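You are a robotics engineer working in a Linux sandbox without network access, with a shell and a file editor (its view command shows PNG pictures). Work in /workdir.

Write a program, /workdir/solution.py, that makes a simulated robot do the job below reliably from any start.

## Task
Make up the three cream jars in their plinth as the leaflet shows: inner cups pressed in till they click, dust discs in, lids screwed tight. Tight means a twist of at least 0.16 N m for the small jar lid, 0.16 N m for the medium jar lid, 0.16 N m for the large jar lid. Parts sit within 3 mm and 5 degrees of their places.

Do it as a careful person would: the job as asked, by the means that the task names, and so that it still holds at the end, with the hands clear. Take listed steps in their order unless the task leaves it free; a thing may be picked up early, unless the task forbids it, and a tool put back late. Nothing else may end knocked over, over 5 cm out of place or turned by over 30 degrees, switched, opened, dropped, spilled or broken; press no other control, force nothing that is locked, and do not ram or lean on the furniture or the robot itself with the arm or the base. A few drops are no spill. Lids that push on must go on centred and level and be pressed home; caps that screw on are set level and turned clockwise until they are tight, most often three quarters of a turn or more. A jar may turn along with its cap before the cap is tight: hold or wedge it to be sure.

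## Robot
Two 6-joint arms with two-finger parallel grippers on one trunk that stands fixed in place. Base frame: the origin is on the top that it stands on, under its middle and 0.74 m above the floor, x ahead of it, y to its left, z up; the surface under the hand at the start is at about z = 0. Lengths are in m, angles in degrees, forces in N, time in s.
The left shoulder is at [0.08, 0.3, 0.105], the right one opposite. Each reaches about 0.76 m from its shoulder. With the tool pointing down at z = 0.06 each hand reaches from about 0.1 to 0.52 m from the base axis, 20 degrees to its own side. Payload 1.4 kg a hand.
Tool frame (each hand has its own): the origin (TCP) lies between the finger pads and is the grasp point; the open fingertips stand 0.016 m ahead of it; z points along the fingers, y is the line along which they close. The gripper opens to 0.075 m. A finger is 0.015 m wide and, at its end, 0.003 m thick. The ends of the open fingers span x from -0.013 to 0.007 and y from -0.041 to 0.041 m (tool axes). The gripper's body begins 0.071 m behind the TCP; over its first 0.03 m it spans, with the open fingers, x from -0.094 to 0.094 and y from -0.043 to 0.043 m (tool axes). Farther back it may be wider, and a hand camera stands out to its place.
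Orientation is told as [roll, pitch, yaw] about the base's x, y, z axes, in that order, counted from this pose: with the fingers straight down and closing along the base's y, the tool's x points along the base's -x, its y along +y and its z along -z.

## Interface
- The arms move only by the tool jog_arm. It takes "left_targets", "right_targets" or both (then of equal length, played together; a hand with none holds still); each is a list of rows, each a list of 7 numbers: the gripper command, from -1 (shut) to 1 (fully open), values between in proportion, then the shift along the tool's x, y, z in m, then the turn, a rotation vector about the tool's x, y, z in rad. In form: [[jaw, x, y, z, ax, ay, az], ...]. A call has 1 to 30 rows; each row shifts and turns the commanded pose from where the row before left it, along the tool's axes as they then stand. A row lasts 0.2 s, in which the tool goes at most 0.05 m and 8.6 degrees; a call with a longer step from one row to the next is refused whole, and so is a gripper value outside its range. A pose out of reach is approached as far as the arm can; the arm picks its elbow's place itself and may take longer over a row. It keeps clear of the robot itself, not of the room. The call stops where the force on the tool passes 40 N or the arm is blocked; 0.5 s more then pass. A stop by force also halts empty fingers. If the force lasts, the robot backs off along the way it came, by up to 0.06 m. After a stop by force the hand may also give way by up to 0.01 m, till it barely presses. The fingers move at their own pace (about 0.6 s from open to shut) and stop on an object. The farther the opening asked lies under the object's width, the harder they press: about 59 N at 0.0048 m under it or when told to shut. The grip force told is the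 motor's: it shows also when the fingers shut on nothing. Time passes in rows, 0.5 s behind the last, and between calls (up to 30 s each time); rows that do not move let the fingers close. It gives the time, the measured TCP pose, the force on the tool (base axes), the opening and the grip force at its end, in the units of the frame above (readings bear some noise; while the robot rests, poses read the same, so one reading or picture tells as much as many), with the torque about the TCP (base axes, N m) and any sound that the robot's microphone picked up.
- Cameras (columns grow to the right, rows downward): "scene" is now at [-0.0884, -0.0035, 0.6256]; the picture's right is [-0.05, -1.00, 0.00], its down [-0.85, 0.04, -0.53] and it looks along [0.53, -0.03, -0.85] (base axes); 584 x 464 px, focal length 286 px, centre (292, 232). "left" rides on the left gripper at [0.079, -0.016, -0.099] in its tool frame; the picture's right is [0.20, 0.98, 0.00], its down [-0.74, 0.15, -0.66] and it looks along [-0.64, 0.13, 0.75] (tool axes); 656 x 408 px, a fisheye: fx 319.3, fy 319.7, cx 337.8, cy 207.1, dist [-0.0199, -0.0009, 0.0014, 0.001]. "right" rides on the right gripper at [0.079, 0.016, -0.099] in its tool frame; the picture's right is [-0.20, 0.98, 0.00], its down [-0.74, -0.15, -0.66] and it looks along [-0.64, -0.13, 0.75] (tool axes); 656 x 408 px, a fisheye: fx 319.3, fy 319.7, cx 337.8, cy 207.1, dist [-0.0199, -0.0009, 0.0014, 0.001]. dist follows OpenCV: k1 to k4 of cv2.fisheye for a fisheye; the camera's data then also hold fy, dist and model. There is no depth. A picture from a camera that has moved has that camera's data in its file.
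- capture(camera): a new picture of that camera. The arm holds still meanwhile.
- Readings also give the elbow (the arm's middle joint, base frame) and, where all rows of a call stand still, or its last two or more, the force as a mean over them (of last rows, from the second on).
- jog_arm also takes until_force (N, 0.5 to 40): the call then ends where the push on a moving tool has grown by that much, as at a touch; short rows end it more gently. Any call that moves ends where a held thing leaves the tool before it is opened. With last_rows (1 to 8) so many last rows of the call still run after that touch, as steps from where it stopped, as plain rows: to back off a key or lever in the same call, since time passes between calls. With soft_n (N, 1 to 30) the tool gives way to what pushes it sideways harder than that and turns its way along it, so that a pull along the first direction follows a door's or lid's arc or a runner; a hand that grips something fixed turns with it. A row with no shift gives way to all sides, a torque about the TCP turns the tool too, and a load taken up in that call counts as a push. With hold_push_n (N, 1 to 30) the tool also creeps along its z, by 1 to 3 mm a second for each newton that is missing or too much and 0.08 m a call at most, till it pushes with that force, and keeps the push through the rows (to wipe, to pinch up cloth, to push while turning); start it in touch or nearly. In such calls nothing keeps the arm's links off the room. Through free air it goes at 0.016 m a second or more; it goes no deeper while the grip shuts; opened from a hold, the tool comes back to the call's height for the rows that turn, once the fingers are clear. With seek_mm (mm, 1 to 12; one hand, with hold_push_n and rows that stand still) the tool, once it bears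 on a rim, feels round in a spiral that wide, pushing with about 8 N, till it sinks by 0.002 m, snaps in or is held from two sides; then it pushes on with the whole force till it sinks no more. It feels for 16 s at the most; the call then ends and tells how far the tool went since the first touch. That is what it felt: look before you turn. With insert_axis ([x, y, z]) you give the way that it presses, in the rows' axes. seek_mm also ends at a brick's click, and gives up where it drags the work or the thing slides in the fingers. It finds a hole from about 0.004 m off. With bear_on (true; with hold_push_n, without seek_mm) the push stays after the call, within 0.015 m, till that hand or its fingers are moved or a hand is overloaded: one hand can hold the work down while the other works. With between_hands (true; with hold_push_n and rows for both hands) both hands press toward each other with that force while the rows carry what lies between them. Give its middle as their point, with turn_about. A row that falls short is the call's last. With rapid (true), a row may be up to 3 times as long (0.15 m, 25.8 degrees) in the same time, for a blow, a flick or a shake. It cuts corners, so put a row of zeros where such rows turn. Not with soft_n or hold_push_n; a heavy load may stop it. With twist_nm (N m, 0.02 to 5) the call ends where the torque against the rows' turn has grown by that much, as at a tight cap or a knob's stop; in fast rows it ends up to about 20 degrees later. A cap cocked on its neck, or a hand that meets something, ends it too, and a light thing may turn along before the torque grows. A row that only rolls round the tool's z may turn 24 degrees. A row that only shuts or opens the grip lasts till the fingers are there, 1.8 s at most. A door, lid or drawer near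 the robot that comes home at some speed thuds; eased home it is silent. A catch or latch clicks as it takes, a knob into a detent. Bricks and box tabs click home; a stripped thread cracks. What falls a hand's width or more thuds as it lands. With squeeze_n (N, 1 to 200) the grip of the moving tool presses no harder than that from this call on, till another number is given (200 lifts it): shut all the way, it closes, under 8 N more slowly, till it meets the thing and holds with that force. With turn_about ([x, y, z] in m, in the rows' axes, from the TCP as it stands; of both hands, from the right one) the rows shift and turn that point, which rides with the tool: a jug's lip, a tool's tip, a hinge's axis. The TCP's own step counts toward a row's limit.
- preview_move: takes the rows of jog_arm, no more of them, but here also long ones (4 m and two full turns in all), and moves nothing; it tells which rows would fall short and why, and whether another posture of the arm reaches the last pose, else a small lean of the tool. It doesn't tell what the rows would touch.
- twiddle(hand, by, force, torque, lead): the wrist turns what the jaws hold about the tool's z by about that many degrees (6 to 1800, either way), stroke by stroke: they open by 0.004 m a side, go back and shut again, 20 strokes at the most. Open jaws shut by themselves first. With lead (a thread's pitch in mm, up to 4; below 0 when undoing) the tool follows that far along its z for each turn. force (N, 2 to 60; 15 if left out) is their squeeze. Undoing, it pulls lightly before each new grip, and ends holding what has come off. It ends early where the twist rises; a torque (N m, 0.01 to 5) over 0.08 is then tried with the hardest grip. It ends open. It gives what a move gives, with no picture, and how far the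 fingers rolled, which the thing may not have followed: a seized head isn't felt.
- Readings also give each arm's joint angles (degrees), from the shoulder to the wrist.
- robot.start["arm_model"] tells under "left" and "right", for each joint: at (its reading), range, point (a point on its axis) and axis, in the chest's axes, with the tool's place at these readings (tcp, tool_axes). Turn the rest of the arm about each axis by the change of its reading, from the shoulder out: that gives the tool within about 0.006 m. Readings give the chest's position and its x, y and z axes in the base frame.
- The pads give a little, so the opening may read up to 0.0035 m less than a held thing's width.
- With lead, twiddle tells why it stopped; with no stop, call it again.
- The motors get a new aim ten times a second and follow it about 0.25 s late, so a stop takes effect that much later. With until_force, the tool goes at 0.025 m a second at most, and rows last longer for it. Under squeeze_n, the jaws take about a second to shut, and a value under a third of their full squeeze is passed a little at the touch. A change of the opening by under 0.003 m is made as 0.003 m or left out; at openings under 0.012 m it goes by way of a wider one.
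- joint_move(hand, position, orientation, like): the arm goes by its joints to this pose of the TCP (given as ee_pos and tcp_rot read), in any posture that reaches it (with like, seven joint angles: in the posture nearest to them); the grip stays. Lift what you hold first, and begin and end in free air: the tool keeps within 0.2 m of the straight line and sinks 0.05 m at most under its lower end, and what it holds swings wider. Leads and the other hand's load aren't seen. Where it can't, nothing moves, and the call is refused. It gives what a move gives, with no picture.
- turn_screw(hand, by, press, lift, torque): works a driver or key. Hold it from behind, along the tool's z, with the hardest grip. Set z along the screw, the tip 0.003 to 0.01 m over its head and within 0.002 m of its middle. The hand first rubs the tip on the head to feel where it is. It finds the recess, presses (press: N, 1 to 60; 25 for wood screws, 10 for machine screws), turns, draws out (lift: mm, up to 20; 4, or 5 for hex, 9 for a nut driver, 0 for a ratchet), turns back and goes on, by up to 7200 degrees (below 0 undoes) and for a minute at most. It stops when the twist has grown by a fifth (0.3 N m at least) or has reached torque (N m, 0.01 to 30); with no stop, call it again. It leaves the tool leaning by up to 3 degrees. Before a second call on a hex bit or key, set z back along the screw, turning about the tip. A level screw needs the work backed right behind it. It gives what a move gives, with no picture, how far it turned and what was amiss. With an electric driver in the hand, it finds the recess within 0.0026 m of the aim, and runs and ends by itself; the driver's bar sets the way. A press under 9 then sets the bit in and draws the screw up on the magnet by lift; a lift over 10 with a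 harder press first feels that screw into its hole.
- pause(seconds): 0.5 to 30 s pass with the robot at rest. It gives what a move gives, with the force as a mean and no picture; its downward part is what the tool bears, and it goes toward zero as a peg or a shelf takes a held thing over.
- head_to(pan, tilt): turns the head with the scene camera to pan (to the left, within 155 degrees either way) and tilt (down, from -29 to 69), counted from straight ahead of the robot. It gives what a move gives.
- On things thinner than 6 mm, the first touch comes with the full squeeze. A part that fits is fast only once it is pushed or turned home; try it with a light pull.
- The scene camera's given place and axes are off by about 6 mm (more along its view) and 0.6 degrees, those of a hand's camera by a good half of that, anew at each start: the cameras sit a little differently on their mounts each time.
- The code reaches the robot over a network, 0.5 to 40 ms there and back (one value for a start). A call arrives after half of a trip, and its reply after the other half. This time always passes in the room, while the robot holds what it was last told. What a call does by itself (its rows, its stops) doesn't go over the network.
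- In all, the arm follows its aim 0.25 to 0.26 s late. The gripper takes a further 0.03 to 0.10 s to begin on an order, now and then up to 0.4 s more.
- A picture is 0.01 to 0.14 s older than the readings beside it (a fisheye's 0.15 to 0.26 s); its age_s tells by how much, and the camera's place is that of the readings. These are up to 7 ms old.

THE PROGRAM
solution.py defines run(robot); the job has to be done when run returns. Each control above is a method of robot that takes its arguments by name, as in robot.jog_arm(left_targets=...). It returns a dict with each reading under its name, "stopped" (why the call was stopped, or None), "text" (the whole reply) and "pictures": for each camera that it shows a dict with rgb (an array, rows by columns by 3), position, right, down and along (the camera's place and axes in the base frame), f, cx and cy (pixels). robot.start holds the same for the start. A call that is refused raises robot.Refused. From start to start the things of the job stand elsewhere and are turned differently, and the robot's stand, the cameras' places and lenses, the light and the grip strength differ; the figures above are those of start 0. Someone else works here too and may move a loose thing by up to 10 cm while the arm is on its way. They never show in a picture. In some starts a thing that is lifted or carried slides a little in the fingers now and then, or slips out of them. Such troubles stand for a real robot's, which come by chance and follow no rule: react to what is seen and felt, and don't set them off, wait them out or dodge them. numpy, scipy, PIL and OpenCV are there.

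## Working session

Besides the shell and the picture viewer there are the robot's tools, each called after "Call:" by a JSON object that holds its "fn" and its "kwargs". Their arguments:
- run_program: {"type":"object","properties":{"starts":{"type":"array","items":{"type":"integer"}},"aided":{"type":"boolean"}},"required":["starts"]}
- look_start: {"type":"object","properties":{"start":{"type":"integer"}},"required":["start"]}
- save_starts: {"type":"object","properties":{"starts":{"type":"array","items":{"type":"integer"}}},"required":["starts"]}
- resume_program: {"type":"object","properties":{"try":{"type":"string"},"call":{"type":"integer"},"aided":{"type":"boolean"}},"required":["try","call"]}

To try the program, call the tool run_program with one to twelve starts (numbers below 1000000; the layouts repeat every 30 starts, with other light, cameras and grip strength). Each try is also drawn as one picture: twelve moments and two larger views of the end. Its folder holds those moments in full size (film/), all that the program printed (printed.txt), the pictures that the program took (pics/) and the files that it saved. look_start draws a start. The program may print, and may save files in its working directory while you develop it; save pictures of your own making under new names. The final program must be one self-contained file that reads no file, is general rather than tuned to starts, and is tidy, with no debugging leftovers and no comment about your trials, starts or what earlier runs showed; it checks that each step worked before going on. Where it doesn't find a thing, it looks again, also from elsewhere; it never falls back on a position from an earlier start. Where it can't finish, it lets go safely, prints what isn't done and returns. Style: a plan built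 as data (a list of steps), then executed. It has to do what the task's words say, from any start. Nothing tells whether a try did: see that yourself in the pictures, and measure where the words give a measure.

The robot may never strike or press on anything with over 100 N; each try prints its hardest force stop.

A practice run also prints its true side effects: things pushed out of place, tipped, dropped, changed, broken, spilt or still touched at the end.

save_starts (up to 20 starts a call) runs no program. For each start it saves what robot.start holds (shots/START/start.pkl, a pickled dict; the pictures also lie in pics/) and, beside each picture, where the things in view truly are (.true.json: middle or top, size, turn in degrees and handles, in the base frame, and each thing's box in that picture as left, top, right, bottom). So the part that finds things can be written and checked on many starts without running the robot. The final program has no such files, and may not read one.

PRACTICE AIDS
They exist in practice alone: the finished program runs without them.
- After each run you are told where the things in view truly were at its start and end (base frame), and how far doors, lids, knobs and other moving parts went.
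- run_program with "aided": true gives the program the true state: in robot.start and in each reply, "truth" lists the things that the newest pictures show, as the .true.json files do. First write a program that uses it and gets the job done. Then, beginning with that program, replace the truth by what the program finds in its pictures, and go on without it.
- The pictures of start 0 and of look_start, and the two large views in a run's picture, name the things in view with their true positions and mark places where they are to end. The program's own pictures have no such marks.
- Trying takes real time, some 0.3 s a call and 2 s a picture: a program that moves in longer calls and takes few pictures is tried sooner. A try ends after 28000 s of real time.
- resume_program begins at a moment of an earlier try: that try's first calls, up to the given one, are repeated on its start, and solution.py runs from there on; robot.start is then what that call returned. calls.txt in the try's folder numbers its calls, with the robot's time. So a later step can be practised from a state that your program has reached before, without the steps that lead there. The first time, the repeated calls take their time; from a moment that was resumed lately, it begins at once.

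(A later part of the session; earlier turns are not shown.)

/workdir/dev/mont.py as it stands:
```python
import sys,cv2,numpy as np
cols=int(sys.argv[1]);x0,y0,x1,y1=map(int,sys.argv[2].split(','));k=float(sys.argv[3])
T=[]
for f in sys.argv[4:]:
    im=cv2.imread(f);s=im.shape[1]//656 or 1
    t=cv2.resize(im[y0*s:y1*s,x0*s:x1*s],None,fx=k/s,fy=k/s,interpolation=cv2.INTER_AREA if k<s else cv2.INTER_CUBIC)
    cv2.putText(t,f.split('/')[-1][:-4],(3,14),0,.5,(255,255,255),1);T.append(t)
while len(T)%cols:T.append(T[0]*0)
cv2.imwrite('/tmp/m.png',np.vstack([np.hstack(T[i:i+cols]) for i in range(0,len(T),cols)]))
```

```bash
        arm.still(6, hold_push_n=6, insert_axis=axis)
    cell.check_hold(arm)
    return height_over_seat(cell.bench, part, arm.tool @ arm.grip) < slack


def sight_seated(cell, arm, part):
    """Looks at a part on its seat; gives how high over it and how tilted it is, or None."""
    bench, picture = cell.bench, snap(arm, cell.bench)
    seat = bench.seat(part)
    spin = bearing(seat[:3, :3].T @ part.pose[:3, 0]) if part.kind == "disc" else 0.0
    guesses = [seat @ pose(rot(UP * spin), UP * rise) for rise in (0, 0.004)]
    fit = picture.find(part.shape, guesses, 0.003, lambda guess: near(guess, (0.002, 0.002, 0.004), 3 * DEG),
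                       bench.things([part]))
    if fit.support < 0.45 or np.linalg.norm(fit.pose[:2, 3] - seat[:2, 3]) > 0.003:
        return None
    part.pose = fit.pose
    return height_over_seat(bench, part, fit.pose), tilt(fit.pose)


def put_in(cell, part):
    """Fetches a part and sets it on its seat. A lid is started on its thread."""
    arm = cell.fetch(part)
    for attempt in range(4):
        option = seating(arm, cell.bench, part, arm.grip)
        if option is None:
            raise Trouble("its place is out of reach")
        line_up(cell, arm, option[1])
        if lower(cell, arm, feel=attempt >= 2):
            break
        arm.glide(backed(arm.tool, 0.015), 0.4)
    else:
        raise Trouble("it does not go in")
    if part.kind == "lid":
        stroke(cell, arm, part)
    cell.release(arm)
    arm.spread(OPEN)
    seen = sight_seated(cell, arm, part)
    most = {"jar": 0.002, "cup": 0.012, "disc": 0.0022, "lid": 0.0065}[part.kind]
    if seen is None or seen[0] > most or seen[1] > 4.5 * DEG:
        raise Trouble("it does not sit right")
    part.home = True
    if part.kind == "jar":
        part.pose = cell.bench.seat(part)


def come_over(cell, part, height):
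    """Brings the nearer hand, upright, over a jar's axis and looks; gives the arm and its yaw."""
    bench, jar = cell.bench, cell.bench.stack(part)[0]
    options = [(arm, roll_range(arm, jar.pose[:3, 3], height)) for arm in cell.arms]
    arm, yaws = max(options, key=lambda option: len(option[1]) + 8 * (option[0] is cell.nearest_hand(jar.middle)))
    if len(yaws) < 6:
        raise Trouble("its place is out of reach")
    return arm, yaws


def press_home(cell, cup):
    """Presses on a cup's flange with the fingertips, harder and harder, till it clicks."""
    bench, jar = cell.bench, cell.bench.stack(cup)[0]
    top = bench.seat(cup)[2, 3] + cup.height
    arm, yaws = come_over(cell, cup, top + TIP + 0.008)
    yaw = min(yaws[2:-2], key=lambda other: abs(wrap(other - yaw_of(arm.tool))))
    tips, snaps = UP * TIP, arm.snaps
    cell.go(arm, arm.leaned(over(jar.pose[:3, 3], yaw, cup.pose[2, 3] + cup.height + TIP + 0.02)))
    sight_jar(snap(arm, bench), bench, jar)
    arm.spread(2 * cup.half - 0.0175)
    for force in (20, 26, 30):
        goal = over(jar.pose[:3, 3], yaw, cup.pose[2, 3] + cup.height + TIP + 0.004)
        arm.glide(goal, 0.4)
        arm.settle(goal, 0.0007, tips)
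        for push in (8, 14, force):
            if arm.snaps == snaps:
                arm.still(6, hold_push_n=push)
        withdraw(arm, 0.008, 0.004)
        if arm.snaps > snaps:
            break
    withdraw(arm, 0.008, 0.008)
    arm.spread(OPEN)
    seen = sight_seated(cell, arm, cup)
    if seen is None or seen[0] > 0.002 or arm.snaps == snaps:
        raise Trouble("it has not clicked home")


def stroke(cell, arm, lid, step=5 * DEG, most=np.inf):
    """Turns the held lid clockwise as far as the wrist goes; gives the turn and whether the twist rose."""
    axis, start = cell.bench.stack(lid)[0].pose[:3, 3], arm.tool
    centred = shifted(start, (axis - carry(start, arm.grip[:3, 3])) * (1, 1, 0))
    reads = []
    for turn in np.arange(step, min(most, 230 * DEG), step):
        joints = arm.joints_for(turned(centred, rot(-UP * turn), axis))
        if arm.chain.room(joints) < JOINT_MARGIN:
            break
        reads.append(arm.chain.read(joints))
    before = arm.joints[5]
    stopped = bool(reads) and arm.follow(reads, hold_push_n=SCREW_PUSH, twist_nm=TWIST)["stopped"]
    return arm.joints[5] - before, bool(stopped) and "torque" in stopped


SCREW_PUSH, TWIST = 10, 0.26


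def regrip(cell, arm, lid, yaw):
    """Rolls the open hand to a yaw round the lid and shuts it there."""
    axis, height = cell.bench.stack(lid)[0].pose[:3, 3], lid.pose[2, 3] + lid.tips + TIP
    here = over(axis, yaw_of(arm.tool), height)
    arm.glide(here, 0.4)
    turn = wrap(yaw - arm.azimuth(axis)) - wrap(yaw_of(here) - arm.azimuth(axis))
    marks = [turned(here, rot(UP * turn * share), axis) for share in np.linspace(0, 1, 2 + int(abs(turn) / (7.5 * DEG)))[1:]]
    arm.follow([arm.chain.read(arm.joints_for(mark)) for mark in marks])
    arm.settle(marks[-1], 0.0008, UP * TIP, tries=6)
    arm.shut(lid.squeeze)
    if abs(arm.opening - lid.width) > 0.005:
        raise Trouble("the fingers did not shut on it")
    arm.grip = inverse(hold_pose(lid, 0.0))


def screw_tight(cell, lid):
    """Turns a lid stroke by stroke, pressing it down, till the twist rises with the lid on its seat."""
    bench, jar = cell.bench, cell.bench.stack(lid)[0]
    arm, yaws = come_over(cell, lid, lid.pose[2, 3] + lid.tips + TIP + 0.002)
    yaw = min(yaws, key=lambda other: abs(wrap(other - yaw_of(arm.tool))))
    cell.go(arm, arm.leaned(over(jar.pose[:3, 3], yaw, lid.pose[2, 3] + lid.height + TIP + 0.016)))
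    sight_jar(snap(arm, bench), bench, jar)
    arm.spread(lid.width + 0.016)
    tight, total = False, 0.0
    try:
        arm.glide(over(jar.pose[:3, 3], yaw, lid.pose[2, 3] + lid.tips + TIP), 0.4)
        for _ in range(20):
            regrip(cell, arm, lid, yaws[0])
            turn, stopped = stroke(cell, arm, lid)
            for _ in range(6):
                if stopped and not tight:
                    more, stopped = stroke(cell, arm, lid, 2 * DEG)
                    turn, tight = turn + more, stopped and more < 20 * DEG
            arm.spread(lid.width + 0.016)
            total += turn
            lid.pose = shifted(lid.pose, -UP * np.clip(turn / (2 * np.pi) * 0.003, 0, max(0, height_over_seat(bench, lid, lid.pose))))
            if tight or total > 1000 * DEG:
                break
    finally:
        arm.spread(lid.width + 0.016)
        withdraw(arm, lid.height - lid.tips + 0.004)
    arm.spread(OPEN)
    seen = sight_seated(cell, arm, lid)
    if not tight or seen is None or seen[0] > 0.002 or seen[1] > 4 * DEG:
        raise Trouble("it is not tight on its seat")


def clear_hands(cell):
    for arm in cell.arms:
        park(arm, cell.bench)


# ---------------------------------------------------------------- the plan

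ATTEMPTS = 6


@dataclass
class Step:
    name: str
    action: object
    arguments: tuple = ()
    needs: tuple = ()        # names of the steps that must be done first


def make_plan(cell):
    plan = [Step("find the plinth", find_bench)]
    plan += [Step(f"calibrate the {arm.side} arm", calibrate, (arm,), (plan[0].name,)) for arm in cell.arms]
    last = dict.fromkeys(range(len(SIZES)), tuple(step.name for step in plan))
    for kind, actions in (("jar", [("put in the {}", put_in)]),
                          ("cup", [("put in the {}", put_in), ("press the {} home", press_home)]),
                          ("disc", [("put in the {}", put_in)]),
                          ("lid", [("put on the {}", put_in), ("screw the {} tight", screw_tight)])):
        for size, (words, action) in itertools.product(last, actions):
            part = cell.bench.parts[kind, size]
            plan.append(Step(words.format(part.name), action, (part,), last[size]))
            last[size] = (plan[-1].name,)
    return plan + [Step("take the hands clear", clear_hands)]


def carry_out(cell, step):
    """Tries a step until it has worked; tells whether it has."""
    for _ in range(ATTEMPTS):
        try:
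            step.action(cell, *step.arguments)
            return True
        except (Trouble, cell.robot.Refused) as trouble:
            print(f"{step.name}: {trouble}")
            cell.let_go()
    return False


def run(robot):
    cell, done = Cell(robot), set()
    plan = make_plan(cell)
    for step in plan:
        if done.issuperset(step.needs) and carry_out(cell, step):
            done.add(step.name)
    left = [step.name for step in plan if step.name not in done]
    print("Not done: " + "; ".join(left) if left else "All three jars are made up.")
E
python3 - <<'E'
s=open('/workdir/src/i_cell.py').read()
s=s.replace('''    def sweep(self''','''    def nearest_hand(self, point):
        return min(self.arms, key=lambda arm: np.linalg.norm(point - arm.tool[:3, 3]))

    def sweep(self''')
open('/workdir/src/i_cell.py','w').write(s)
E
cat > build.py <<'E'
"build.py [dev]: joins src/*.py into solution.py; dev appends the tracing wrapper"
import sys,glob,re
parts=[re.sub(r'^from [a-z]_\w+ import \*\n','\n',open(f).read()).strip('\n') for f in sorted(glob.glob('/workdir/src/?_*.py'))]
text='\n\n\n'.join(parts)+'\n'
if len(sys.argv)>1: text+='\n\n'+open('/workdir/dev/trace.py').read()
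open('/workdir/solution.py','w').write(text);compile(text,'solution.py','exec');print(text.count('\n'),'lines')
E
cat > dev/trace.py <<'E'
# ======== development tracing (not part of the final program)
import time as _time, traceback as _tb, pickle as _pk, os as _os
np.set_printoptions(precision=1, suppress=True, linewidth=250)
_S = np.r_[[1e3] * 3, [1 / DEG] * 3]
_LOG = open('log.txt', 'w', buffering=1)
class _R:
    def __init__(s, robot, most=4000): s._r, s.n, s.most, s.start, s.Refused, s.truth, s.t = robot, 0, most, robot.start, robot.Refused, {}, 0
    def __getattr__(s, k):
        f = getattr(s._r, k)
        def g(*a, **kw):
            s.n += 1
            if s.n > s.most or _time.time() - _T0 > 3000: raise SystemExit('too many calls')
            r = f(*a, **kw); s.t = r.get('time', s.t)
            s.truth.update({t['name']: t for t in r.get('truth') or []})
            ex = [l for l in r['text'].split('\n') if l.startswith('heard')]
            if r.get('stopped') or ex: _L('   !', k, r.get('stopped'), ex, {a: b for a, b in kw.items() if 'targets' not in a})
            return r
        return g
def _L(*a): print(_rb.n, '%.0f' % _rb.t, *a, file=_LOG)
def _wrap(name, after, owner=None):
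    old = getattr(owner, name) if owner else globals()[name]
    def new(*a, **k):
        try: r = old(*a, **k)
        except Trouble as e: _L(' ', name, 'TROUBLE', e); raise
        after(r, *a, **k); return r
    setattr(owner, name, new) if owner else globals().__setitem__(name, new)
def _st(arm):
    r, s = arm.reply, arm.side
    return f"{s[0]} p{arm.tool[:3, 3] * 1e3} q6 {arm.joints[5] / DEG:.0f} room {arm.chain.room(arm.joints) / DEG:.0f} F{r.get(s + '_mean force') or r[s + '_ft_force']} M{r[s + '_moment'][2]} w{arm.opening * 1e3:.1f}"
def _pp(p): return p.name + (' None' if p.pose is None else f' {p.middle * 1e3} t{tilt(p.pose) / DEG:.0f}')
def _tt(p):
    t = _rb.truth.get(p.name)
    return '' if not t else f" TRUE {np.array(t['centre']) * 1e3} t{t['tilt']} y{t['yaw']} {t['foot_top_z']}"
_last = {}
_find = Picture.find
def _f(s, shape, *a, **k):
    r = _find(s, shape, *a, **k); _last[id(shape)] = r; _last['pic'] = s; return r
Picture.find = _f
def _sup(shape): r = _last.get(id(shape)); return '' if r is None else f's{r.support:.2f}/{r.count}'
def _show(shape, name):
    pic, fit = _last['pic'], _last[id(shape)]
    im = cv2.resize(np.uint8(pic.rgb), None, fx=2, fy=2, interpolation=cv2.INTER_CUBIC)
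    for p in pic.edges(shape, fit.pose)[1]: cv2.circle(im, tuple(np.int32(((p + .5) * 2 - .5) * 8)), 6, (0, 255, 255), -1, cv2.LINE_AA, 3)
    cv2.imwrite(f'v{_rb.n:04d}_{name}.jpg', im[..., ::-1])
_wrap('survey', lambda r, pic, b, loose, *a: _L('  survey', [p.name[0] + p.kind for p in r], 'none', [p.name[0] + p.kind for p in loose if p.pose is None]))
_wrap('overview', lambda r, c: _L(' overview', '; '.join(_pp(p) for p in c.bench.loose() if not p.sure)), Cell)
_wrap('choose', lambda r, c, p, s: _L('  choose', _pp(p), [a.side for a in s], r and (r.arm.side, 'pitch %.0f' % (angle(r.hold[:3, 2], -UP) / DEG), r.opening)), Cell)
_wrap('poise', lambda r, c, p, g: _L('  poise', r, _pp(p), _sup(p.shape), _tt(p)), Cell)
_wrap('shut', lambda r, a, s: _L('  shut', _st(a)), Arm)
_wrap('settle', lambda r, a, g, w, pt=(0, 0, 0), *x, **k: r or _L('  unsettled', a.miss(g, pt)[0] * 1e3, '%.1f' % (a.miss(g)[1] / DEG)), Arm)
_wrap('study_grip', lambda r, a, pic: (_L('  grip', r, _sup(a.held.shape), a.grip[:3, 3] * 1e3, a.grip[:2, 2] / DEG, 'w%.1f' % (a.opening * 1e3)), _last[id(a.held.shape)].support < .55 and _show(a.held.shape, 'grip')))
_wrap('sight_jar', lambda r, pic, b, j: _L('  jar', _sup(j.shape), pose_step(inverse(b.seat(j)) @ j.pose) * _S))
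_wrap('anchor', lambda r, a, b, *x: _L('   plinth', _sup(PLINTH), 'views', len(a.chain.views), pose_step(inverse(b.plinth) @ a.trim @ b.plinth) * _S))
_wrap('move_plinth', lambda r, b, p: _L('  PLINTH MOVED', p[:3, 3] * 1e3, bearing(p[:3, 0]) / DEG), Bench)
_wrap('line_up', lambda r, c, a, y: _L('  lined', (a.tool @ a.grip)[:3, 3] * 1e3 - c.bench.seat(a.held)[:3, 3] * 1e3, 'tilt %.1f' % (tilt(a.tool @ a.grip) / DEG), _st(a)))
_wrap('lower', lambda r, c, a, **k: _L('  lower', r, k, (a.tool @ a.grip)[:3, 3] * 1e3 - c.bench.seat(a.held)[:3, 3] * 1e3, _st(a)))
_wrap('sight_seated', lambda r, c, a, p: (_L('  seated', r and 'h%.1f t%.1f' % (r[0] * 1e3, r[1] / DEG), _sup(p.shape), _tt(p)), _last[id(p.shape)].support < .55 and _show(p.shape, 'seated')))
_wrap('stroke', lambda r, c, a, l, *x, **k: _L('  stroke %.0f' % (r[0] / DEG), r[1], _st(a), 'off', (a.tool[:2, 3] - c.bench.stack(l)[0].pose[:2, 3]) * 1e3))
_wrap('set_down', lambda r, c, a, t: _L('  set down', _st(a)), Cell)
_wrap('calibrate', lambda r, c, a: _L(' errors', a.chain.errors[:6] * _S, a.chain.errors[6:12] / DEG, a.chain.errors[12:] * _S))
_wrap('study_fingers', lambda r, a, d: _L(' fingers', r, _sup(hand_shape(round(a.opening, 4)))))
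_still = Arm.still
def _s(a, n, **k):
    r = _still(a, n, **k)
    if k.get('hold_push_n', 0) > 6: _L('  push', k['hold_push_n'], _st(a))
    return r
Arm.still = _s
_carry = carry_out
def carry_out(cell, step):
    _L('STEP', step.name); r = _carry(cell, step); _L('DONE' if r else 'FAILED', step.name, 'real %.0f' % (_time.time() - _T0)); return r
_run = run
def run(robot):
    global _rb, _T0
    _T0 = _time.time(); _rb = _R(robot)
    try: _run(_rb)
    except BaseException: _tb.print_exc(file=_LOG); print(_tb.format_exc()[-600:])
    print('calls', _rb.n, 'time %.0f' % _rb.t, 'real %.0f' % (_time.time() - _T0))
E
python3 build.py dev; python3 -c "import sys;sys.path.insert(0,'src');import j_steps"
```

```text
1954 lines
```

Call:
{"fn": "run_program", "kwargs": {"starts": [9], "aided": true}}

```text
start 9: the program ran to its end; ended at 2739 s after 1420 calls; force stops 0; side effects: none; picture: runs/011_start9/film.png
truly, at the start (base frame, m): small outer jar middle [0.362, 0.247, 0.027], turned -7.0 degrees; small dust disc middle [0.15, -0.148, 0.008], turned 4.0 degrees; medium outer jar middle [0.438, -0.032, 0.03], turned 111.0 degrees; medium dust disc middle [0.435, -0.16, 0.016], turned -167.0 degrees; large outer jar middle [0.275, 0.287, 0.03], turned -36.0 degrees; large dust disc middle [0.424, -0.234, 0.016], turned 27.0 degrees; small inner cup middle [0.251, 0.011, 0.025], turned -149.0 degrees; small jar lid middle [0.269, -0.4, 0.018], turned 165.0 degrees; medium inner cup middle [0.072, -0.146, 0.02], turned 126.0 degrees; medium jar lid middle [0.32, -0.311, 0.021], turned -84.0 degrees; large inner cup middle [0.169, -0.008, 0.021], turned -106.0 degrees; large jar lid middle [0.35, -0.407, 0.018], turned -81.0 degrees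; teal t-shirt middle [0.447, 0.468, 0.044], its own corners (two of the hem, then the upper outer ends) [[0.353, 0.459, 0.004], [0.457, 0.487, 0.002], [0.366, 0.339, 0.012], [0.378, 0.527, 0.001]], the middle of its top edge [0.557, 0.435, 0.004], 12% lying open; jar plinth middle [0.343, -0.055, 0.02], turned -90.0 degrees; kit board middle [0.345, -0.055, 0.004], turned -90.0 degrees; cream jar leaflet middle [0.615, -0.082, 0.133], turned -91.0 degrees
truly, at the end (base frame, m): small outer jar middle [0.348, 0.03, 0.041], turned -90.0 degrees; small dust disc middle [0.15, -0.148, 0.008], turned 4.0 degrees; medium outer jar middle [0.348, -0.047, 0.044], turned 180.0 degrees; medium dust disc middle [0.348, -0.047, 0.069], turned -149.0 degrees; large outer jar middle [0.349, -0.131, 0.045], turned -90.0 degrees; large dust disc middle [0.424, -0.234, 0.016], turned 27.0 degrees; small inner cup middle [0.348, 0.03, 0.045], turned 155.0 degrees; small jar lid middle [0.269, -0.401, 0.018], turned 166.0 degrees; medium inner cup middle [0.348, -0.047, 0.047], turned 27.0 degrees; medium jar lid middle [0.32, -0.311, 0.021], turned -84.0 degrees; large inner cup middle [0.349, -0.131, 0.049], turned -138.0 degrees; large jar lid middle [0.35, -0.407, 0.018], turned -81.0 degrees; teal t-shirt middle [0.447, 0.468, 0.044], its own corners (two of the hem, then the upper outer ends) [[0.353, 0.459, 0.004], [0.457, 0.487, 0.002], [0.366, 0.339, 0.012], [0.378, 0.527, 0.001]], the middle of its top edge [0.557, 0.435, 0.004], 12% lying open; jar plinth middle [0.343, -0.055, 0.02], turned -90.0 degrees; kit board middle [0.345, -0.055, 0.004], turned -90.0 degrees
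press the small inner cup home: it has not clicked home
press the small inner cup home: it has not clicked home
press the small inner cup home: it has not clicked home
press the small inner cup home: it has not clicked home
press the small inner cup home: it has not clicked home
press the small inner cup home: it has not clicked home
put in the medium dust disc: the hand met something on its way
put in the medium dust disc: it is never where it was seen
put in the medium dust disc: it is nowhere to be seen
put in the medium dust disc: it is never where it was seen
 File "solution.py", line 708, in follow
    return self.jog(steps, **options)
           ~~~~~~~~^^^^^^^^^^^^^^^^^^
  File "solution.py", line 695, in jog
    reply = self.take(self.robot.jog_arm(**{f"{self.side}_targets": rows[first:first + 30]}, **options))
                      ~~~~~~~~~~~~~~~~~~^^^^^^^^^^^^^^^^^^^^^^^^^^^^^^^^^^^^^^^^^^^^^^^^^^^^^^^^^^^^^^^
  File "solution.py", line 1889, in g
    if s.n > s.most or _time.time() - _T0 > 3000: raise SystemExit('too many calls')
                                                  ^^^^^^^^^^^^^^^^^^^^^^^^^^^^^^^^^^
SystemExit: too many calls

calls 1421 time 2739 real 3001
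```

```bash
cd /workdir; wc -l runs/011_start9/log.txt; grep -v "^[0-9]* [0-9]*    plinth" runs/011_start9/log.txt | cut -c1-210 | head -150
```

```text
645 runs/011_start9/log.txt
0 0 STEP find the plinth
3 7  overview small outer jar [363.9 257.7  27.5] t3; medium outer jar [443.7 -24.9  29.5] t3; large outer jar [274.1 296.4  30.4] t13; small inner cup [251.3  17.8  25.6] t1; medium inner cup [  74.9 -145.4   
3 7 DONE find the plinth real 12
3 7 STEP calibrate the left arm
3 7  fingers True s0.83/86
27 46  errors [-8.1 -3.5  0.4 -0.2 -0.9  0.4] [-0.   0.9 -0.7 -1.7  2.4 -4.1] [ 0.6  1.2 -2.4 -0.7 -0.2 -0. ]
27 46 DONE calibrate the left arm real 42
27 46 STEP calibrate the right arm
27 46  fingers True s0.90/92
53 78  errors [ 4.5  1.8 -3.1 -0.3 -0.4  0.3] [ 0.1  0.2 -0.6  0.9 -0.6  2. ] [-1.9  0.2  0.9 -0.2  0.1  0. ]
53 78 DONE calibrate the right arm real 68
53 78 STEP put in the small outer jar
53 78   choose small outer jar [363.9 257.7  27.5] t3 ['left', 'right'] ('left', 'pitch 0', 0.06)
57 87   survey ['sjar'] none []
57 87   choose small outer jar [361.5 254.8  26.5] t1 ['left', 'right'] ('left', 'pitch 0', 0.06)
60 91   poise True small outer jar [361.6 255.6  26.7] t1 s0.78/103  TRUE [362. 247.  27.] t0 y-7.0 [0.008, 0.046]
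70 100   unsettled [ 1.7 -0.5  0.7] 0.4
71 102   shut l p[360.3 256.1  37. ] q6 5 room 27 F[0.97, 0.02, -0.17] M-0.02 w41.6
74 104   grip True s0.83/98 [-2.5  0.4 30. ] [ 0.1 -0.2] w41.6
79 111   grip True s0.63/76 [-2.7  0.7 30.2] [-0.  -0.4] w41.6
87 117   unsettled [ 0.1 -0.7 -2.1] 0.1
89 118   grip True s0.68/80 [-2.5  0.6 30.1] [-0.2 -0.2] w41.6
95 123   unsettled [-0.5 -0.3 -0.1] 0.2
97 124   grip True s0.65/77 [-2.4  0.5 30. ] [-0.2 -0.2] w41.6
103 128   unsettled [ 0.7  0.2 -1. ] 0.2
105 129   grip True s0.64/75 [-2.4  0.5 30. ] [-0.2 -0.2] w41.6
105 129   lined [-0.6 -0.3 13.2] tilt 0.2 l p[348.2  38.5  66. ] q6 -42 room 13 F[-1.03, 1.24, -1.65] M0.01 w41.6
107 133   lower True {'feel': False} [ 0.6 -0.7 -0.3] l p[349.   38.3  52.5] q6 -42 room 17 F[1.97, -1.52, 3.55] M0.11 w41.6
114 139   seated h-0.4 t0.2 s0.75/85  TRUE [348.  29.  41.] t0 y-91.0 [0.022, 0.06]
114 139 DONE put in the small outer jar real 148
114 139 STEP put in the medium outer jar
114 139   choose medium outer jar [443.7 -24.9  29.5] t3 ['right'] ('right', 'pitch 0', 0.068)
120 156   survey ['mdisc', 'ldisc', 'mjar'] none []
120 156   choose medium outer jar [439.7 -24.6  29. ] t1 ['right'] ('right', 'pitch 0', 0.068)
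123 164   poise True medium outer jar [439.9 -24.2  29.9] t1 s0.68/90  TRUE [438. -32.  30.] t0 y111.0 [0.008, 0.051]
133 175   shut r p[439.7 -23.5  42.5] q6 97 room 16 F[-1.18, -0.57, 0.11] M-0.01 w50.0
136 177   grip True s0.69/85 [-0.5 -0.5 35. ] [-0.7  0.7] w50.0
141 182   grip True s0.74/92 [-0.8 -0.7 34.7] [-0.2  1. ] w50.0
148 188   unsettled [-1.6 -0.6 -0.8] 0.3
150 189   grip True s0.75/91 [-0.7 -0.5 34.6] [-0.2  0.9] w50.0
153 191   grip True s0.76/91 [-0.7 -0.5 34.6] [-0.2  0.9] w50.0
153 191   lined [ 0.2  0.2 11.2] tilt 0.3 r p[349.1 -39.6  68.6] q6 35 room 17 F[-0.01, -0.06, -0.32] M0.0 w50.0
154 193   lower True {'feel': False} [ 1.1  0.1 -1.4] r p[349.9 -39.8  55.9] q6 35 room 20 F[1.37, 0.97, 2.59] M0.0 w50.0
161 200   seated h-1.1 t0.2 s0.75/86  TRUE [348. -47.  44.] t0 y-179.0 [0.022, 0.065]
161 200 DONE put in the medium outer jar real 219
161 200 STEP put in the large outer jar
161 200   choose large outer jar [274.1 296.4  30.4] t13 ['right'] ('left', 'pitch 16', 0.075)
167 216   survey ['ljar'] none []
167 216   choose large outer jar [274.3 294.5  30.8] t12 ['right'] ('left', 'pitch 8', 0.075)
170 219   poise True large outer jar [274.6 294.2  30.7] t11 s0.66/93  TRUE [275. 287.  30.] t11 y-36.0 [0.0, 0.061]
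175 226   shut l p[273.7 296.4  42.9] q6 -114 room 4 F[0.47, 0.76, 0.75] M0.04 w57.7
178 228   grip True s0.67/81 [-4.   0.3 35.7] [ 7.4 -0.1] w57.7
183 235   grip True s0.62/82 [-5.8 -0.2 40.3] [10.5  0.6] w57.7
183 235   survey ['mcup', 'sdisc'] none []
190 246   set down l p[93.2 82.5 82.2] q6 -99 room 19 F[1.5, 0.5, -2.5] M0.01 w73.8
190 246   choose large outer jar [104.7  75.4  22.6] t0 ['right'] ('right', 'pitch 0', 0.075)
197 266   survey ['ljar', 'scup', 'lcup', 'sdisc'] none []
197 266   choose large outer jar [105.7  76.1  22.2] t0 ['right'] ('right', 'pitch 0', 0.075)
200 274   poise True large outer jar [106.1  76.8  22.9] t0 s0.67/90  TRUE [105.  71.  23.] t0 y-111.0 [0.0, 0.046]
206 281   shut r p[105.9  77.2  36.8] q6 96 room 22 F[-0.25, -1.15, 0.01] M0.01 w57.7
209 283   grip True s0.72/80 [ 0.2 -0.1 36.9] [-0.3  0.1] w57.7
214 289   grip True s0.82/105 [ 0.5 -0.2 36.6] [-0.3  0.4] w57.7
222 296   unsettled [1.7 1.2 4.6] 0.5
224 297   grip True s0.78/101 [ 0.5 -0.1 36.6] [-0.3  0.2] w57.7
230 301   grip True s0.82/103 [ 0.6 -0.2 36.6] [-0.4  0.3] w57.7
230 301   lined [-0.  -0.1 13.8] tilt 0.2 r p[ 350.7 -123.8   73.1] q6 25 room 20 F[-0.76, -0.93, -1.45] M0.03 w57.7
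232 305   lower False {'feel': False} [4.4 2.1 7.6] r p[ 354.5 -121.9   66.9] q6 25 room 23 F[2.56, 1.41, 6.3] M0.02 w57.7
238 310   grip True s0.82/106 [ 0.4 -0.2 36.7] [-0.2  0.4] w57.7
243 313   grip True s0.84/105 [ 0.5 -0.2 36.6] [-0.3  0.3] w57.7
243 313   lined [ 0.3 -0.1 13.6] tilt 0.3 r p[ 350.9 -124.    73. ] q6 25 room 21 F[-0.06, -0.08, -0.68] M0.02 w57.7
244 316   lower True {'feel': False} [ 1.   0.1 -2.3] r p[ 351.4 -123.8   57.1] q6 25 room 24 F[0.7, 0.23, 2.32] M-0.01 w57.7
251 322   seated h-0.8 t0.2 s0.76/86  TRUE [ 348. -131.   45.] t0 y-90.0 [0.022, 0.068]
251 322 DONE put in the large outer jar real 360
251 322 STEP put in the small inner cup
251 322   choose small inner cup [253.3  17.1  25.5] t1 ['left', 'right'] ('left', 'pitch 0', 0.05)
257 335   survey ['scup', 'lcup'] none []
257 335   choose small inner cup [252.5  17.3  24.9] t1 ['left', 'right'] ('left', 'pitch 0', 0.05)
260 338   poise True small inner cup [252.8  17.3  24.8] t1 s0.87/122  TRUE [251.  11.  25.] t0 y-149.0 [0.008, 0.043]
268 347   shut l p[253.4  17.9  49.8] q6 -2 room 23 F[-0.26, 0.26, 0.88] M0.0 w31.1
271 349   grip True s0.73/94 [-0.7  0.2 42.9] [-0.1  0.2] w31.1
276 355   grip True s0.61/78 [-0.7  0.  43. ] [-0.6  1.4] w31.1
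276 355   jar s0.77/48 [ 0.4  0.4 -0.1 -0.1  0.  -1. ]
285 362   unsettled [ 1.  -0.6 -0.3] 0.3
287 363   grip True s0.61/79 [-1.   0.3 43.6] [-0.3  0.4] w31.1
287 363   jar s0.71/25 [ 0.3  0.2  0.  -0.   0.1 -0.1]
293 368   unsettled [-0.2 -0.7  1.4] 0.3
295 368   grip True s0.56/72 [-0.9  0.1 43.3] [-0.3  1. ] w31.1
295 368   jar s0.66/16 [ 0.3  0.2  0.  -0.   0.1 -0.1]
301 373   unsettled [ 0.4  1.3 -2.5] 0.5
303 374   grip True s0.61/79 [-0.8  0.1 43.3] [-0.4  0.8] w31.1
303 374   jar s0.72/35 [ 0.1  0.5 -0.  -0.1  0.  -0.6]
309 378   unsettled [-0.8 -0.2  2.2] 0.1
311 380   grip True s0.56/72 [-0.8  0.1 43.2] [-0.3  1. ] w31.1
311 380   jar s0.68/17 [ 0.1  0.5 -0.  -0.1  0.  -0.6]
311 380   lined [ 0.4  0.1 34.5] tilt 0.4 l p[349.7  38.2 105.5] q6 -69 room 8 F[-0.05, -0.27, 0.43] M0.0 w31.1
312 384   lower True {'feel': False} [ 1.  -0.2  6.9] l p[350.   38.1  77.9] q6 -70 room 15 F[1.77, -2.27, 3.6] M0.01 w31.1
319 390   seated h2.1 t1.0 s0.79/86  TRUE [348.  30.  46.] t0 y155.0 [0.029, 0.063]
319 390 DONE put in the small inner cup real 425
319 390 STEP press the small inner cup home
322 392   jar s0.75/22 [-1.1  0.6 -0.2 -0.   0.2 -0.1]
332 403   unsettled [ 1.4 -0.5 -0. ] 0.5
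333 405   push 8 l p[347.9  36.6  80.3] q6 -71 room 14 F[1.18, -2.11, 5.23] M-0.04 w24.1
334 407   push 14 l p[348.1  37.6  79.3] q6 -71 room 16 F[0.84, -2.68, 10.86] M-0.02 w24.1
335 408    ! jog_arm None ['heard: snap'] {'hold_push_n': 20}
335 408   push 20 l p[348.2  37.7  78.4] q6 -71 room 17 F[-0.15, -2.01, 16.2] M-0.02 w24.1
342 414   seated h4.6 t6.6 s0.66/71  TRUE [345.  30.  48.] t8 y155.0 [0.028, 0.067]
347 418   jar s0.39/14 [-1.1  0.6 -0.2 -0.   0.2 -0.1]
353 427   push 8 l p[347.8  37.5  79.8] q6 -71 room 14 F[2.55, -2.57, 3.61] M-0.01 w24.1
354 428   push 14 l p[348.5  38.5  79.3] q6 -71 room 17 F[1.6, -2.86, 10.28] M-0.03 w24.1
355 430   push 20 l p[348.1  38.6  78.6] q6 -71 room 19 F[-0.25, -1.46, 15.49] M0.01 w24.1
366 438   unsettled [-1.3  3.1 -0.3] 0.8
367 440   push 8 l p[348.8  34.9  80.1] q6 -71 room 15 F[2.02, -2.69, 3.83] M-0.01 w24.1
368 442   push 14 l p[349.3  35.5  79.2] q6 -71 room 17 F[0.86, -2.69, 10.54] M-0.01 w24.1
369 444   push 26 l p[348.7  35.5  78.4] q6 -70 room 20 F[-1.06, -1.37, 18.5] M-0.01 w24.1
380 452   unsettled [-1.2 -1.1 -0.5] 0.4
381 453   push 8 l p[351.1  35.9  80. ] q6 -71 room 15 F[2.7, -2.45, 2.79] M-0.01 w24.1
382 455   push 14 l p[351.4  36.4  79.2] q6 -71 room 17 F[1.71, -2.52, 10.26] M-0.03 w24.1
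383 457   push 30 l p[351.3  36.6  78.1] q6 -70 room 21 F[-0.92, -0.88, 18.44] M0.02 w24.1
390 462   seated h0.4 t2.0 s0.77/69  TRUE [347.  30.  45.] t1 y155.0 [0.027, 0.063]
395 466   jar s0.69/15 [-1.1  0.6 -0.2 -0.   0.2 -0.1]
399 474   push 8 l p[349.   37.4  80.6] q6 -71 room 15 F[2.35, -3.49, 5.98] M-0.02 w25.5
400 476   push 14 l p[349.5  38.3  80.3] q6 -71 room 17 F[1.18, -2.79, 10.35] M0.01 w25.5
401 478   push 20 l p[348.9  38.   79.7] q6 -71 room 19 F[-0.29, -1.86, 16.27] M-0.01 w25.5
411 486   push 8 l p[348.5  36.8  80.1] q6 -71 room 15 F[2.64, -2.36, 7.15] M-0.03 w25.5
412 488   push 14 l p[348.3  36.7  79.8] q6 -71 room 16 F[2.55, -2.31, 11.39] M-0.05 w25.5
413 489   push 26 l p[348.5  37.7  78.9] q6 -71 room 19 F[0.57, -1.55, 18.91] M-0.04 w25.5
424 498   unsettled [ 1.2 -0.6  2.2] 0.7
425 499   push 8 l p[347.5  36.8  79.6] q6 -71 room 13 F[2.56, -1.01, 8.14] M-0.03 w25.5
426 501   push 14 l p[347.2  36.9  79.4] q6 -71 room 14 F[3.2, -2.12, 12.59] M-0.03 w25.5
427 503   push 30 l p[346.3  37.1  78.3] q6 -70 room 19 F[1.58, -0.52, 20.09] M-0.03 w25.5
434 508   seated h2.9 t7.3 s0.69/69  TRUE [345.  30.  47.] t9 y155.0 [0.027, 0.068]
439 512   jar s0.34/17 [-1.1  0.6 -0.2 -0.   0.2 -0.1]
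444 520   push 8 l p[347.7  36.9  78.8] q6 -71 room 15 F[1.97, -2.93, 3.98] M0.01 w23.8
445 522   push 14 l p[348.1  37.8  78.4] q6 -71 room 17 F[1.57, -2.85, 10.48] M0.0 w23.8
446 524   push 20 l p[348.   37.8  78.3] q6 -71 room 19 F[-0.24, -2.08, 15.85] M0.02 w23.8
457 533   push 8 l p[347.9  37.2  79.2] q6 -71 room 15 F[2.67, -2.66, 3.71] M0.01 w23.8
458 535   push 14 l p[347.7  38.1  78.5] q6 -71 room 17 F[1.38, -2.12, 10.13] M0.01 w23.8
459 537   push 26 l p[347.6  38.3  77.8] q6 -71 room 20 F[-0.96, -1.34, 18.4] M0.0 w23.8
470 545   unsettled [ 0.7 -0.5  0.8] 0.4
471 547   push 8 l p[348.4  35.7  79.3] q6 -71 room 14 F[2.55, -2.24, 3.54] M0.0 w23.8
472 548   push 14 l p[348.2  36.2  78.6] q6 -71 room 16 F[1.64, -2.31, 10.14] M-0.01 w23.8
473 550   push 30 l p[347.9  36.3  77.5] q6 -70 room 20 F[-0.99, -1.08, 19.27] M-0.03 w23.8
480 556   seated h0.4 t2.0 s0.80/79  TRUE [347.  30.  45.] t2 y155.0 [0.027, 0.063]
485 560   jar s0.82/17 [-1.1  0.6 -0.2 -0.   0.2 -0.1]
494 571   push 8 l p[349.3  34.6  80.6] q6 -71 room 15 F[2.27, -2.18, 4.2] M-0.01 w23.4
495 573   push 14 l p[349.2  34.8  79.8] q6 -71 room 17 F[1.35, -2.05, 10.4] M-0.02 w23.4
496 575   push 20 l p[349.2  35.   79.5] q6 -71 room 19 F[0.0, -1.36, 16.11] M0.01 w23.8
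507 583   unsettled [ 6.6 -5.1  2.3] 1.9
508 585   push 8 l p[338.8  45.2  70.7] q6 -71 room 13 F[1.33, -1.47, 5.55] M0.01 w23.4
509 586   push 14 l p[339.4  46.1  68.1] q6 -70 room 15 F[1.5, -1.66, 10.58] M-0.01 w23.4
```

```bash
cd /workdir; for d in runs/005_* runs/006_*; do echo $d $(stat -c %y $d/pics/000_scene.png $d/log.pkl $d/film.png | cut -c12-19); done; sed -n 333,344p runs/011_start9/calls.txt | cut -c1-260; grep -v "^[0-9]* [0-9]*    plinth" runs/011_start9/log.txt | cut -c1-200 | sed -n 151,330p | grep -v "push\|unsettled\| jar s\|grip True"
```

```text
runs/005_start0 00:00:00 21:29:33 00:00:00
runs/005_start1 00:00:00 21:29:30 00:00:00
runs/005_start4 00:00:00 21:29:27 00:00:00
runs/005_start8 00:00:00 21:29:26 00:00:00
runs/006_start11 00:00:00 21:55:22 00:00:00
runs/006_start22 00:00:00 21:55:01 00:00:00
runs/006_start23 00:00:00 21:55:16 00:00:00
333 404.9 s jog_arm
334 406.6 s jog_arm
335 408.3 s jog_arm
336 409.0 s jog_arm
337 409.8 s jog_arm
338 410.5 s jog_arm
339 411.2 s jog_arm
340 412.6 s jog_arm
341 413.6 s pause
342 413.6 s capture
343 414.8 s jog_arm
344 415.7 s jog_arm
531 607   seated h0.8 t3.6 s0.80/69  TRUE [347.  29.  46.] t3 y155.0 [0.027, 0.064]
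580 657   seated h0.7 t3.5 s0.77/72  TRUE [347.  30.  46.] t4 y155.0 [0.027, 0.064]
580 657 FAILED press the small inner cup home real 824
580 657 STEP put in the medium inner cup
580 657   choose medium inner cup [  74.2 -144.8   18.6] t0 ['right'] ('right', 'pitch 0', 0.057999999999999996)
586 673   survey ['mcup', 'sdisc'] none []
586 673   choose medium inner cup [  74.4 -141.7   19.6] t0 ['right'] ('right', 'pitch 0', 0.057999999999999996)
589 675   poise True medium inner cup [  74.5 -141.    19.7] t0 s0.79/113  TRUE [  72. -146.   20.] t0 y126.0 [0.0, 0.04]
595 683   shut r p[  74.6 -141.7   45.5] q6 7 room 30 F[-0.07, 0.63, 1.29] M-0.01 w38.1
613 699   lined [ 0.4 -0.2 42.5] tilt 0.3 r p[348.5 -38.7 116.7] q6 58 room 7 F[0.84, 0.25, 0.03] M0.02 w38.1
614 705   lower True {'feel': False} [1.5 0.6 7.9] r p[349.4 -38.   82.1] q6 58 room 16 F[3.29, 1.78, 3.59] M0.02 w38.8
621 711   seated h0.8 t0.5 s0.85/94  TRUE [348. -46.  49.] t0 y27.0 [0.029, 0.068]
621 711 DONE put in the medium inner cup real 882
621 711 STEP press the medium inner cup home
637 729   seated h-0.1 t0.3 s0.81/89  TRUE [348. -47.  47.] t0 y27.0 [0.028, 0.067]
637 729 DONE press the medium inner cup home real 906
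637 729 STEP put in the large inner cup
637 729   choose large inner cup [169.6  -2.6  20.7] t1 ['right'] ('right', 'pitch 0', 0.066)
641 736   survey ['lcup'] none []
641 736   choose large inner cup [169.6  -2.3  21.5] t1 ['right'] ('right', 'pitch 0', 0.066)
644 738   poise True large inner cup [169.9  -1.3  21.3] t1 s0.83/116  TRUE [169.  -8.  21.] t0 y-106.0 [0.0, 0.043]
654 748   shut r p[169.7  -1.7  50.5] q6 7 room 27 F[0.16, 0.0, -0.11] M0.01 w46.2
678 768   lined [-0.3 -0.3 44.3] tilt 0.3 r p[ 348.8 -123.9  127.6] q6 -1 room 7 F[0.34, -0.24, 0.59] M0.07 w45.8
679 773   lower True {'feel': False} [0.5 0.6 1.5] r p[ 349.5 -123.1   84.8] q6 -1 room 17 F[1.88, 0.89, 3.35] M0.02 w46.5
686 780   seated h0.8 t0.6 s0.83/91  TRUE [ 348. -131.   50.] t0 y-138.0 [0.029, 0.071]
686 780 DONE put in the large inner cup real 969
686 780 STEP press the large inner cup home
701 796   seated h0.1 t0.8 s0.78/77  TRUE [ 349. -131.   49.] t0 y-138.0 [0.028, 0.07]
701 796 DONE press the large inner cup home real 992
701 796 STEP put in the medium dust disc
701 796   choose medium dust disc [ 437.3 -150.9   17.7] t2 ['right'] ('right', 'pitch 0', 0.020499999999999997)
705 800   survey ['mdisc', 'ldisc'] none []
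705 800   choose medium dust disc [ 436.5 -152.7   17. ] t2 ['right'] ('right', 'pitch 0', 0.020499999999999997)
708 802   poise True medium dust disc [ 437.  -152.2   17.1] t1 s0.91/91  TRUE [ 435. -160.   16.] t0 y-167.0 [0.008, 0.024]
713 812   shut r p[ 437.2 -152.6   33. ] q6 5 room 21 F[0.18, 0.12, 1.03] M-0.02 w2.4
719 819    ! jog_arm stopped in row 1 (right hand): the held thing left the tool; the commanded pose is now the measured one [] {}
719 819   line_up TROUBLE the hand met something on its way
723 823   survey ['ldisc'] none ['mdisc']
725 831  overview medium dust disc [ 118.7 -362.4   11.4] t15; small jar lid [ 272.4 -395.3   17.7] t17; medium jar lid [ 322.7 -305.2   23.8] t8; large jar lid [ 353.8 -401.1   17.2] t11
725 831   choose medium dust disc [ 118.7 -362.4   11.4] t15 ['right'] ('right', 'pitch 0', 0.020499999999999997)
729 842   survey ['slid', 'llid'] none ['mdisc']
732 853  overview medium dust disc [  78.6 -388.3   12. ] t17; medium jar lid [ 322.6 -305.3   23.6] t7
732 853   choose medium dust disc [  78.6 -388.3   12. ] t17 ['right'] ('right', 'pitch 0', 0.020499999999999997)
735 858   survey [] none ['mdisc']
737 863  overview medium dust disc [ 71.9 401.6  12. ] t17; medium jar lid [ 322.6 -305.1   23.6] t7
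737 863   choose medium dust disc [ 71.9 401.6  12. ] t17 ['right'] ('left', 'pitch 0', 0.020499999999999997)
740 871   survey [] none ['mdisc']
742 880  overview medium dust disc [115.5 378.1  11.3] t13; medium jar lid [ 322.7 -305.2   23.6] t8
742 880   choose medium dust disc [115.5 378.1  11.3] t13 ['right'] ('left', 'pitch 0', 0.020499999999999997)
745 888   survey [] none ['mdisc']
748 896   survey ['sdisc'] none ['mdisc']
752 911   survey ['ldisc', 'mlid'] none ['mdisc']
756 924   survey [] none ['mdisc']
759 932   survey ['sdisc'] none ['mdisc']
763 948   survey [] none ['mdisc']
767 962   survey [] none ['mdisc']
770 969   survey [] none ['mdisc']
773 976   survey [] none ['mdisc']
776 983   survey [] none ['mdisc']
780 991   survey [] none ['mdisc']
783 999   survey ['ldisc', 'llid'] none ['mdisc']
786 1006   survey ['ldisc'] none ['mdisc']
789 1012   survey ['mdisc'] none []
789 1012   choose medium dust disc [ 426.2 -220.8   19. ] t9 ['right'] ('right', 'pitch 0', 0.020499999999999997)
792 1021   survey [] none []
792 1021   choose medium dust disc [ 426.2 -220.8   19. ] t9 ['right'] ('right', 'pitch 0', 0.020499999999999997)
795 1024   survey ['ldisc'] none ['mdisc']
795 1024   poise False medium dust disc None s0.01/35  TRUE [348. -47.  69.] t0 y-149.0 [0.061, 0.077]
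800 1039   survey ['sdisc'] none ['mdisc']
804 1054   survey ['ldisc', 'mlid'] none ['mdisc']
808 1067   survey [] none ['mdisc']
811 1075   survey ['sdisc'] none ['mdisc']
815 1090   survey [] none ['mdisc']
819 1105   survey [] none ['mdisc']
822 1112   survey [] none ['mdisc']
825 1119   survey [] none ['mdisc']
828 1127   survey [] none ['mdisc']
832 1134   survey [] none ['mdisc']
835 1142   survey ['ldisc', 'llid'] none ['mdisc']
838 1149   survey ['ldisc'] none ['mdisc']
841 1156   survey ['mdisc'] none []
841 1156   choose medium dust disc [ 426.  -220.6   18.9] t9 ['right'] ('right', 'pitch 0', 0.020499999999999997)
844 1164   survey [] none []
844 1164   choose medium dust disc [ 426.  -220.6   18.9] t9 ['right'] ('right', 'pitch 0', 0.020499999999999997)
847 1167   survey ['ldisc'] none ['mdisc']
847 1167   poise False medium dust disc None s0.00/0  TRUE [348. -47.  69.] t0 y-149.0 [0.061, 0.077]
850 1176  overview medium dust disc None
853 1184   survey ['sdisc'] none ['mdisc']
857 1199   survey ['ldisc', 'mlid'] none ['mdisc']
862 1213   survey [] none ['mdisc']
865 1221   survey ['sdisc'] none ['mdisc']
869 1236   survey [] none ['mdisc']
873 1250   survey [] none ['mdisc']
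876 1257   survey [] none ['mdisc']
879 1265   survey [] none ['mdisc']
882 1271   survey [] none ['mdisc']
886 1279   survey [] none ['mdisc']
889 1287   survey ['ldisc', 'llid'] none ['mdisc']
892 1293   survey ['ldisc'] none ['mdisc']
895 1300   survey ['mdisc'] none []
895 1300   choose medium dust disc [ 425.8 -220.7   18.8] t9 ['right'] ('right', 'pitch 0', 0.020499999999999997)
898 1309   survey [] none []
898 1309   choose medium dust disc [ 425.8 -220.7   18.8] t9 ['right'] ('right', 'pitch 0', 0.020499999999999997)
901 1312   survey ['ldisc'] none ['mdisc']
901 1312   poise False medium dust disc None s0.00/1  TRUE [348. -47.  69.] t0 y-149.0 [0.061, 0.077]
904 1321  overview medium dust disc None
907 1329   survey ['sdisc'] none ['mdisc']
911 1343   survey ['ldisc', 'mlid'] none ['mdisc']
915 1356   survey [] none ['mdisc']
918 1364   survey ['sdisc'] none ['mdisc']
922 1379   survey [] none ['mdisc']
926 1393   survey [] none ['mdisc']
929 1400   survey [] none ['mdisc']
932 1407   survey [] none ['mdisc']
935 1414   survey [] none ['mdisc']
939 1422   survey [] none ['mdisc']
942 1430   survey ['ldisc', 'llid'] none ['mdisc']
945 1436   survey ['ldisc'] none ['mdisc']
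948 1443   survey ['ldisc'] none ['mdisc']
952 1458   survey ['sdisc'] none ['mdisc']
956 1473   survey ['sdisc'] none ['mdisc']
959 1480   survey ['sdisc'] none ['mdisc']
962 1486   survey ['mlid', 'mdisc'] none []
962 1486   choose medium dust disc [ 420.3 -231.6   20.4] t10 ['right'] ('right', 'pitch 0', 0.020499999999999997)
965 1493   survey ['ldisc', 'llid'] none ['mdisc']
967 1499  overview medium dust disc None
970 1507   survey ['sdisc'] none ['mdisc']
974 1522   survey ['ldisc', 'mlid'] none ['mdisc']
978 1534   survey [] none ['mdisc']
981 1542   survey ['sdisc'] none ['mdisc']
985 1557   survey [] none ['mdisc']
989 1571   survey [] none ['mdisc']
992 1578   survey [] none ['mdisc']
995 1585   survey [] none ['mdisc']
998 1592   survey [] none ['mdisc']
1002 1600   survey [] none ['mdisc']
1005 1608   survey ['ldisc', 'llid'] none ['mdisc']
1008 1614   survey ['ldisc'] none ['mdisc']
```

```bash
cd /workdir; cat > solution.py <<'E'
import numpy as np
def run(robot):
    def TT(tag,r=None):
        th={t['name']:t for t in robot.capture(camera='left')['truth']}
        print(tag,r and (r['left_ee_pos'],r['left_tcp_rot'],r['left_ft_force'],r['left_gripper_width']),' | '.join('%s t%d %s'%(np.int32(np.round(np.array(th[n]['centre'])*1e3)),th[n]['tilt'],th[n]['foot_top_z']) for n in ('small outer jar','small inner cup') if n in th))
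    j=2*.0245/.075-1
    TT('0',robot.start)
    for k in (8,14,20): TT(k,robot.jog_arm(left_targets=[[j,0,0,0,0,0,0]]*6,hold_push_n=k))
    for k in (.008,.004,.008,.008): TT('up',robot.jog_arm(left_targets=[[j,0,0,-k,0,0,0]]))
E
python3 dev/mont.py 2 150,60,520,340 1.5 runs/011_start9/pics/322_left.png runs/011_start9/pics/342_left.png
```

```text
[ WARN:0@0.011] global loadsave.cpp:275 findDecoder imread_('runs/011_start9/pics/322_left.png'): can't open/read file: check file path/integrity
Traceback (most recent call last):
  File "/workdir/dev/mont.py", line 5, in <module>
    im=cv2.imread(f);s=im.shape[1]//656 or 1
                       ^^^^^^^^
AttributeError: 'NoneType' object has no attribute 'shape'
```

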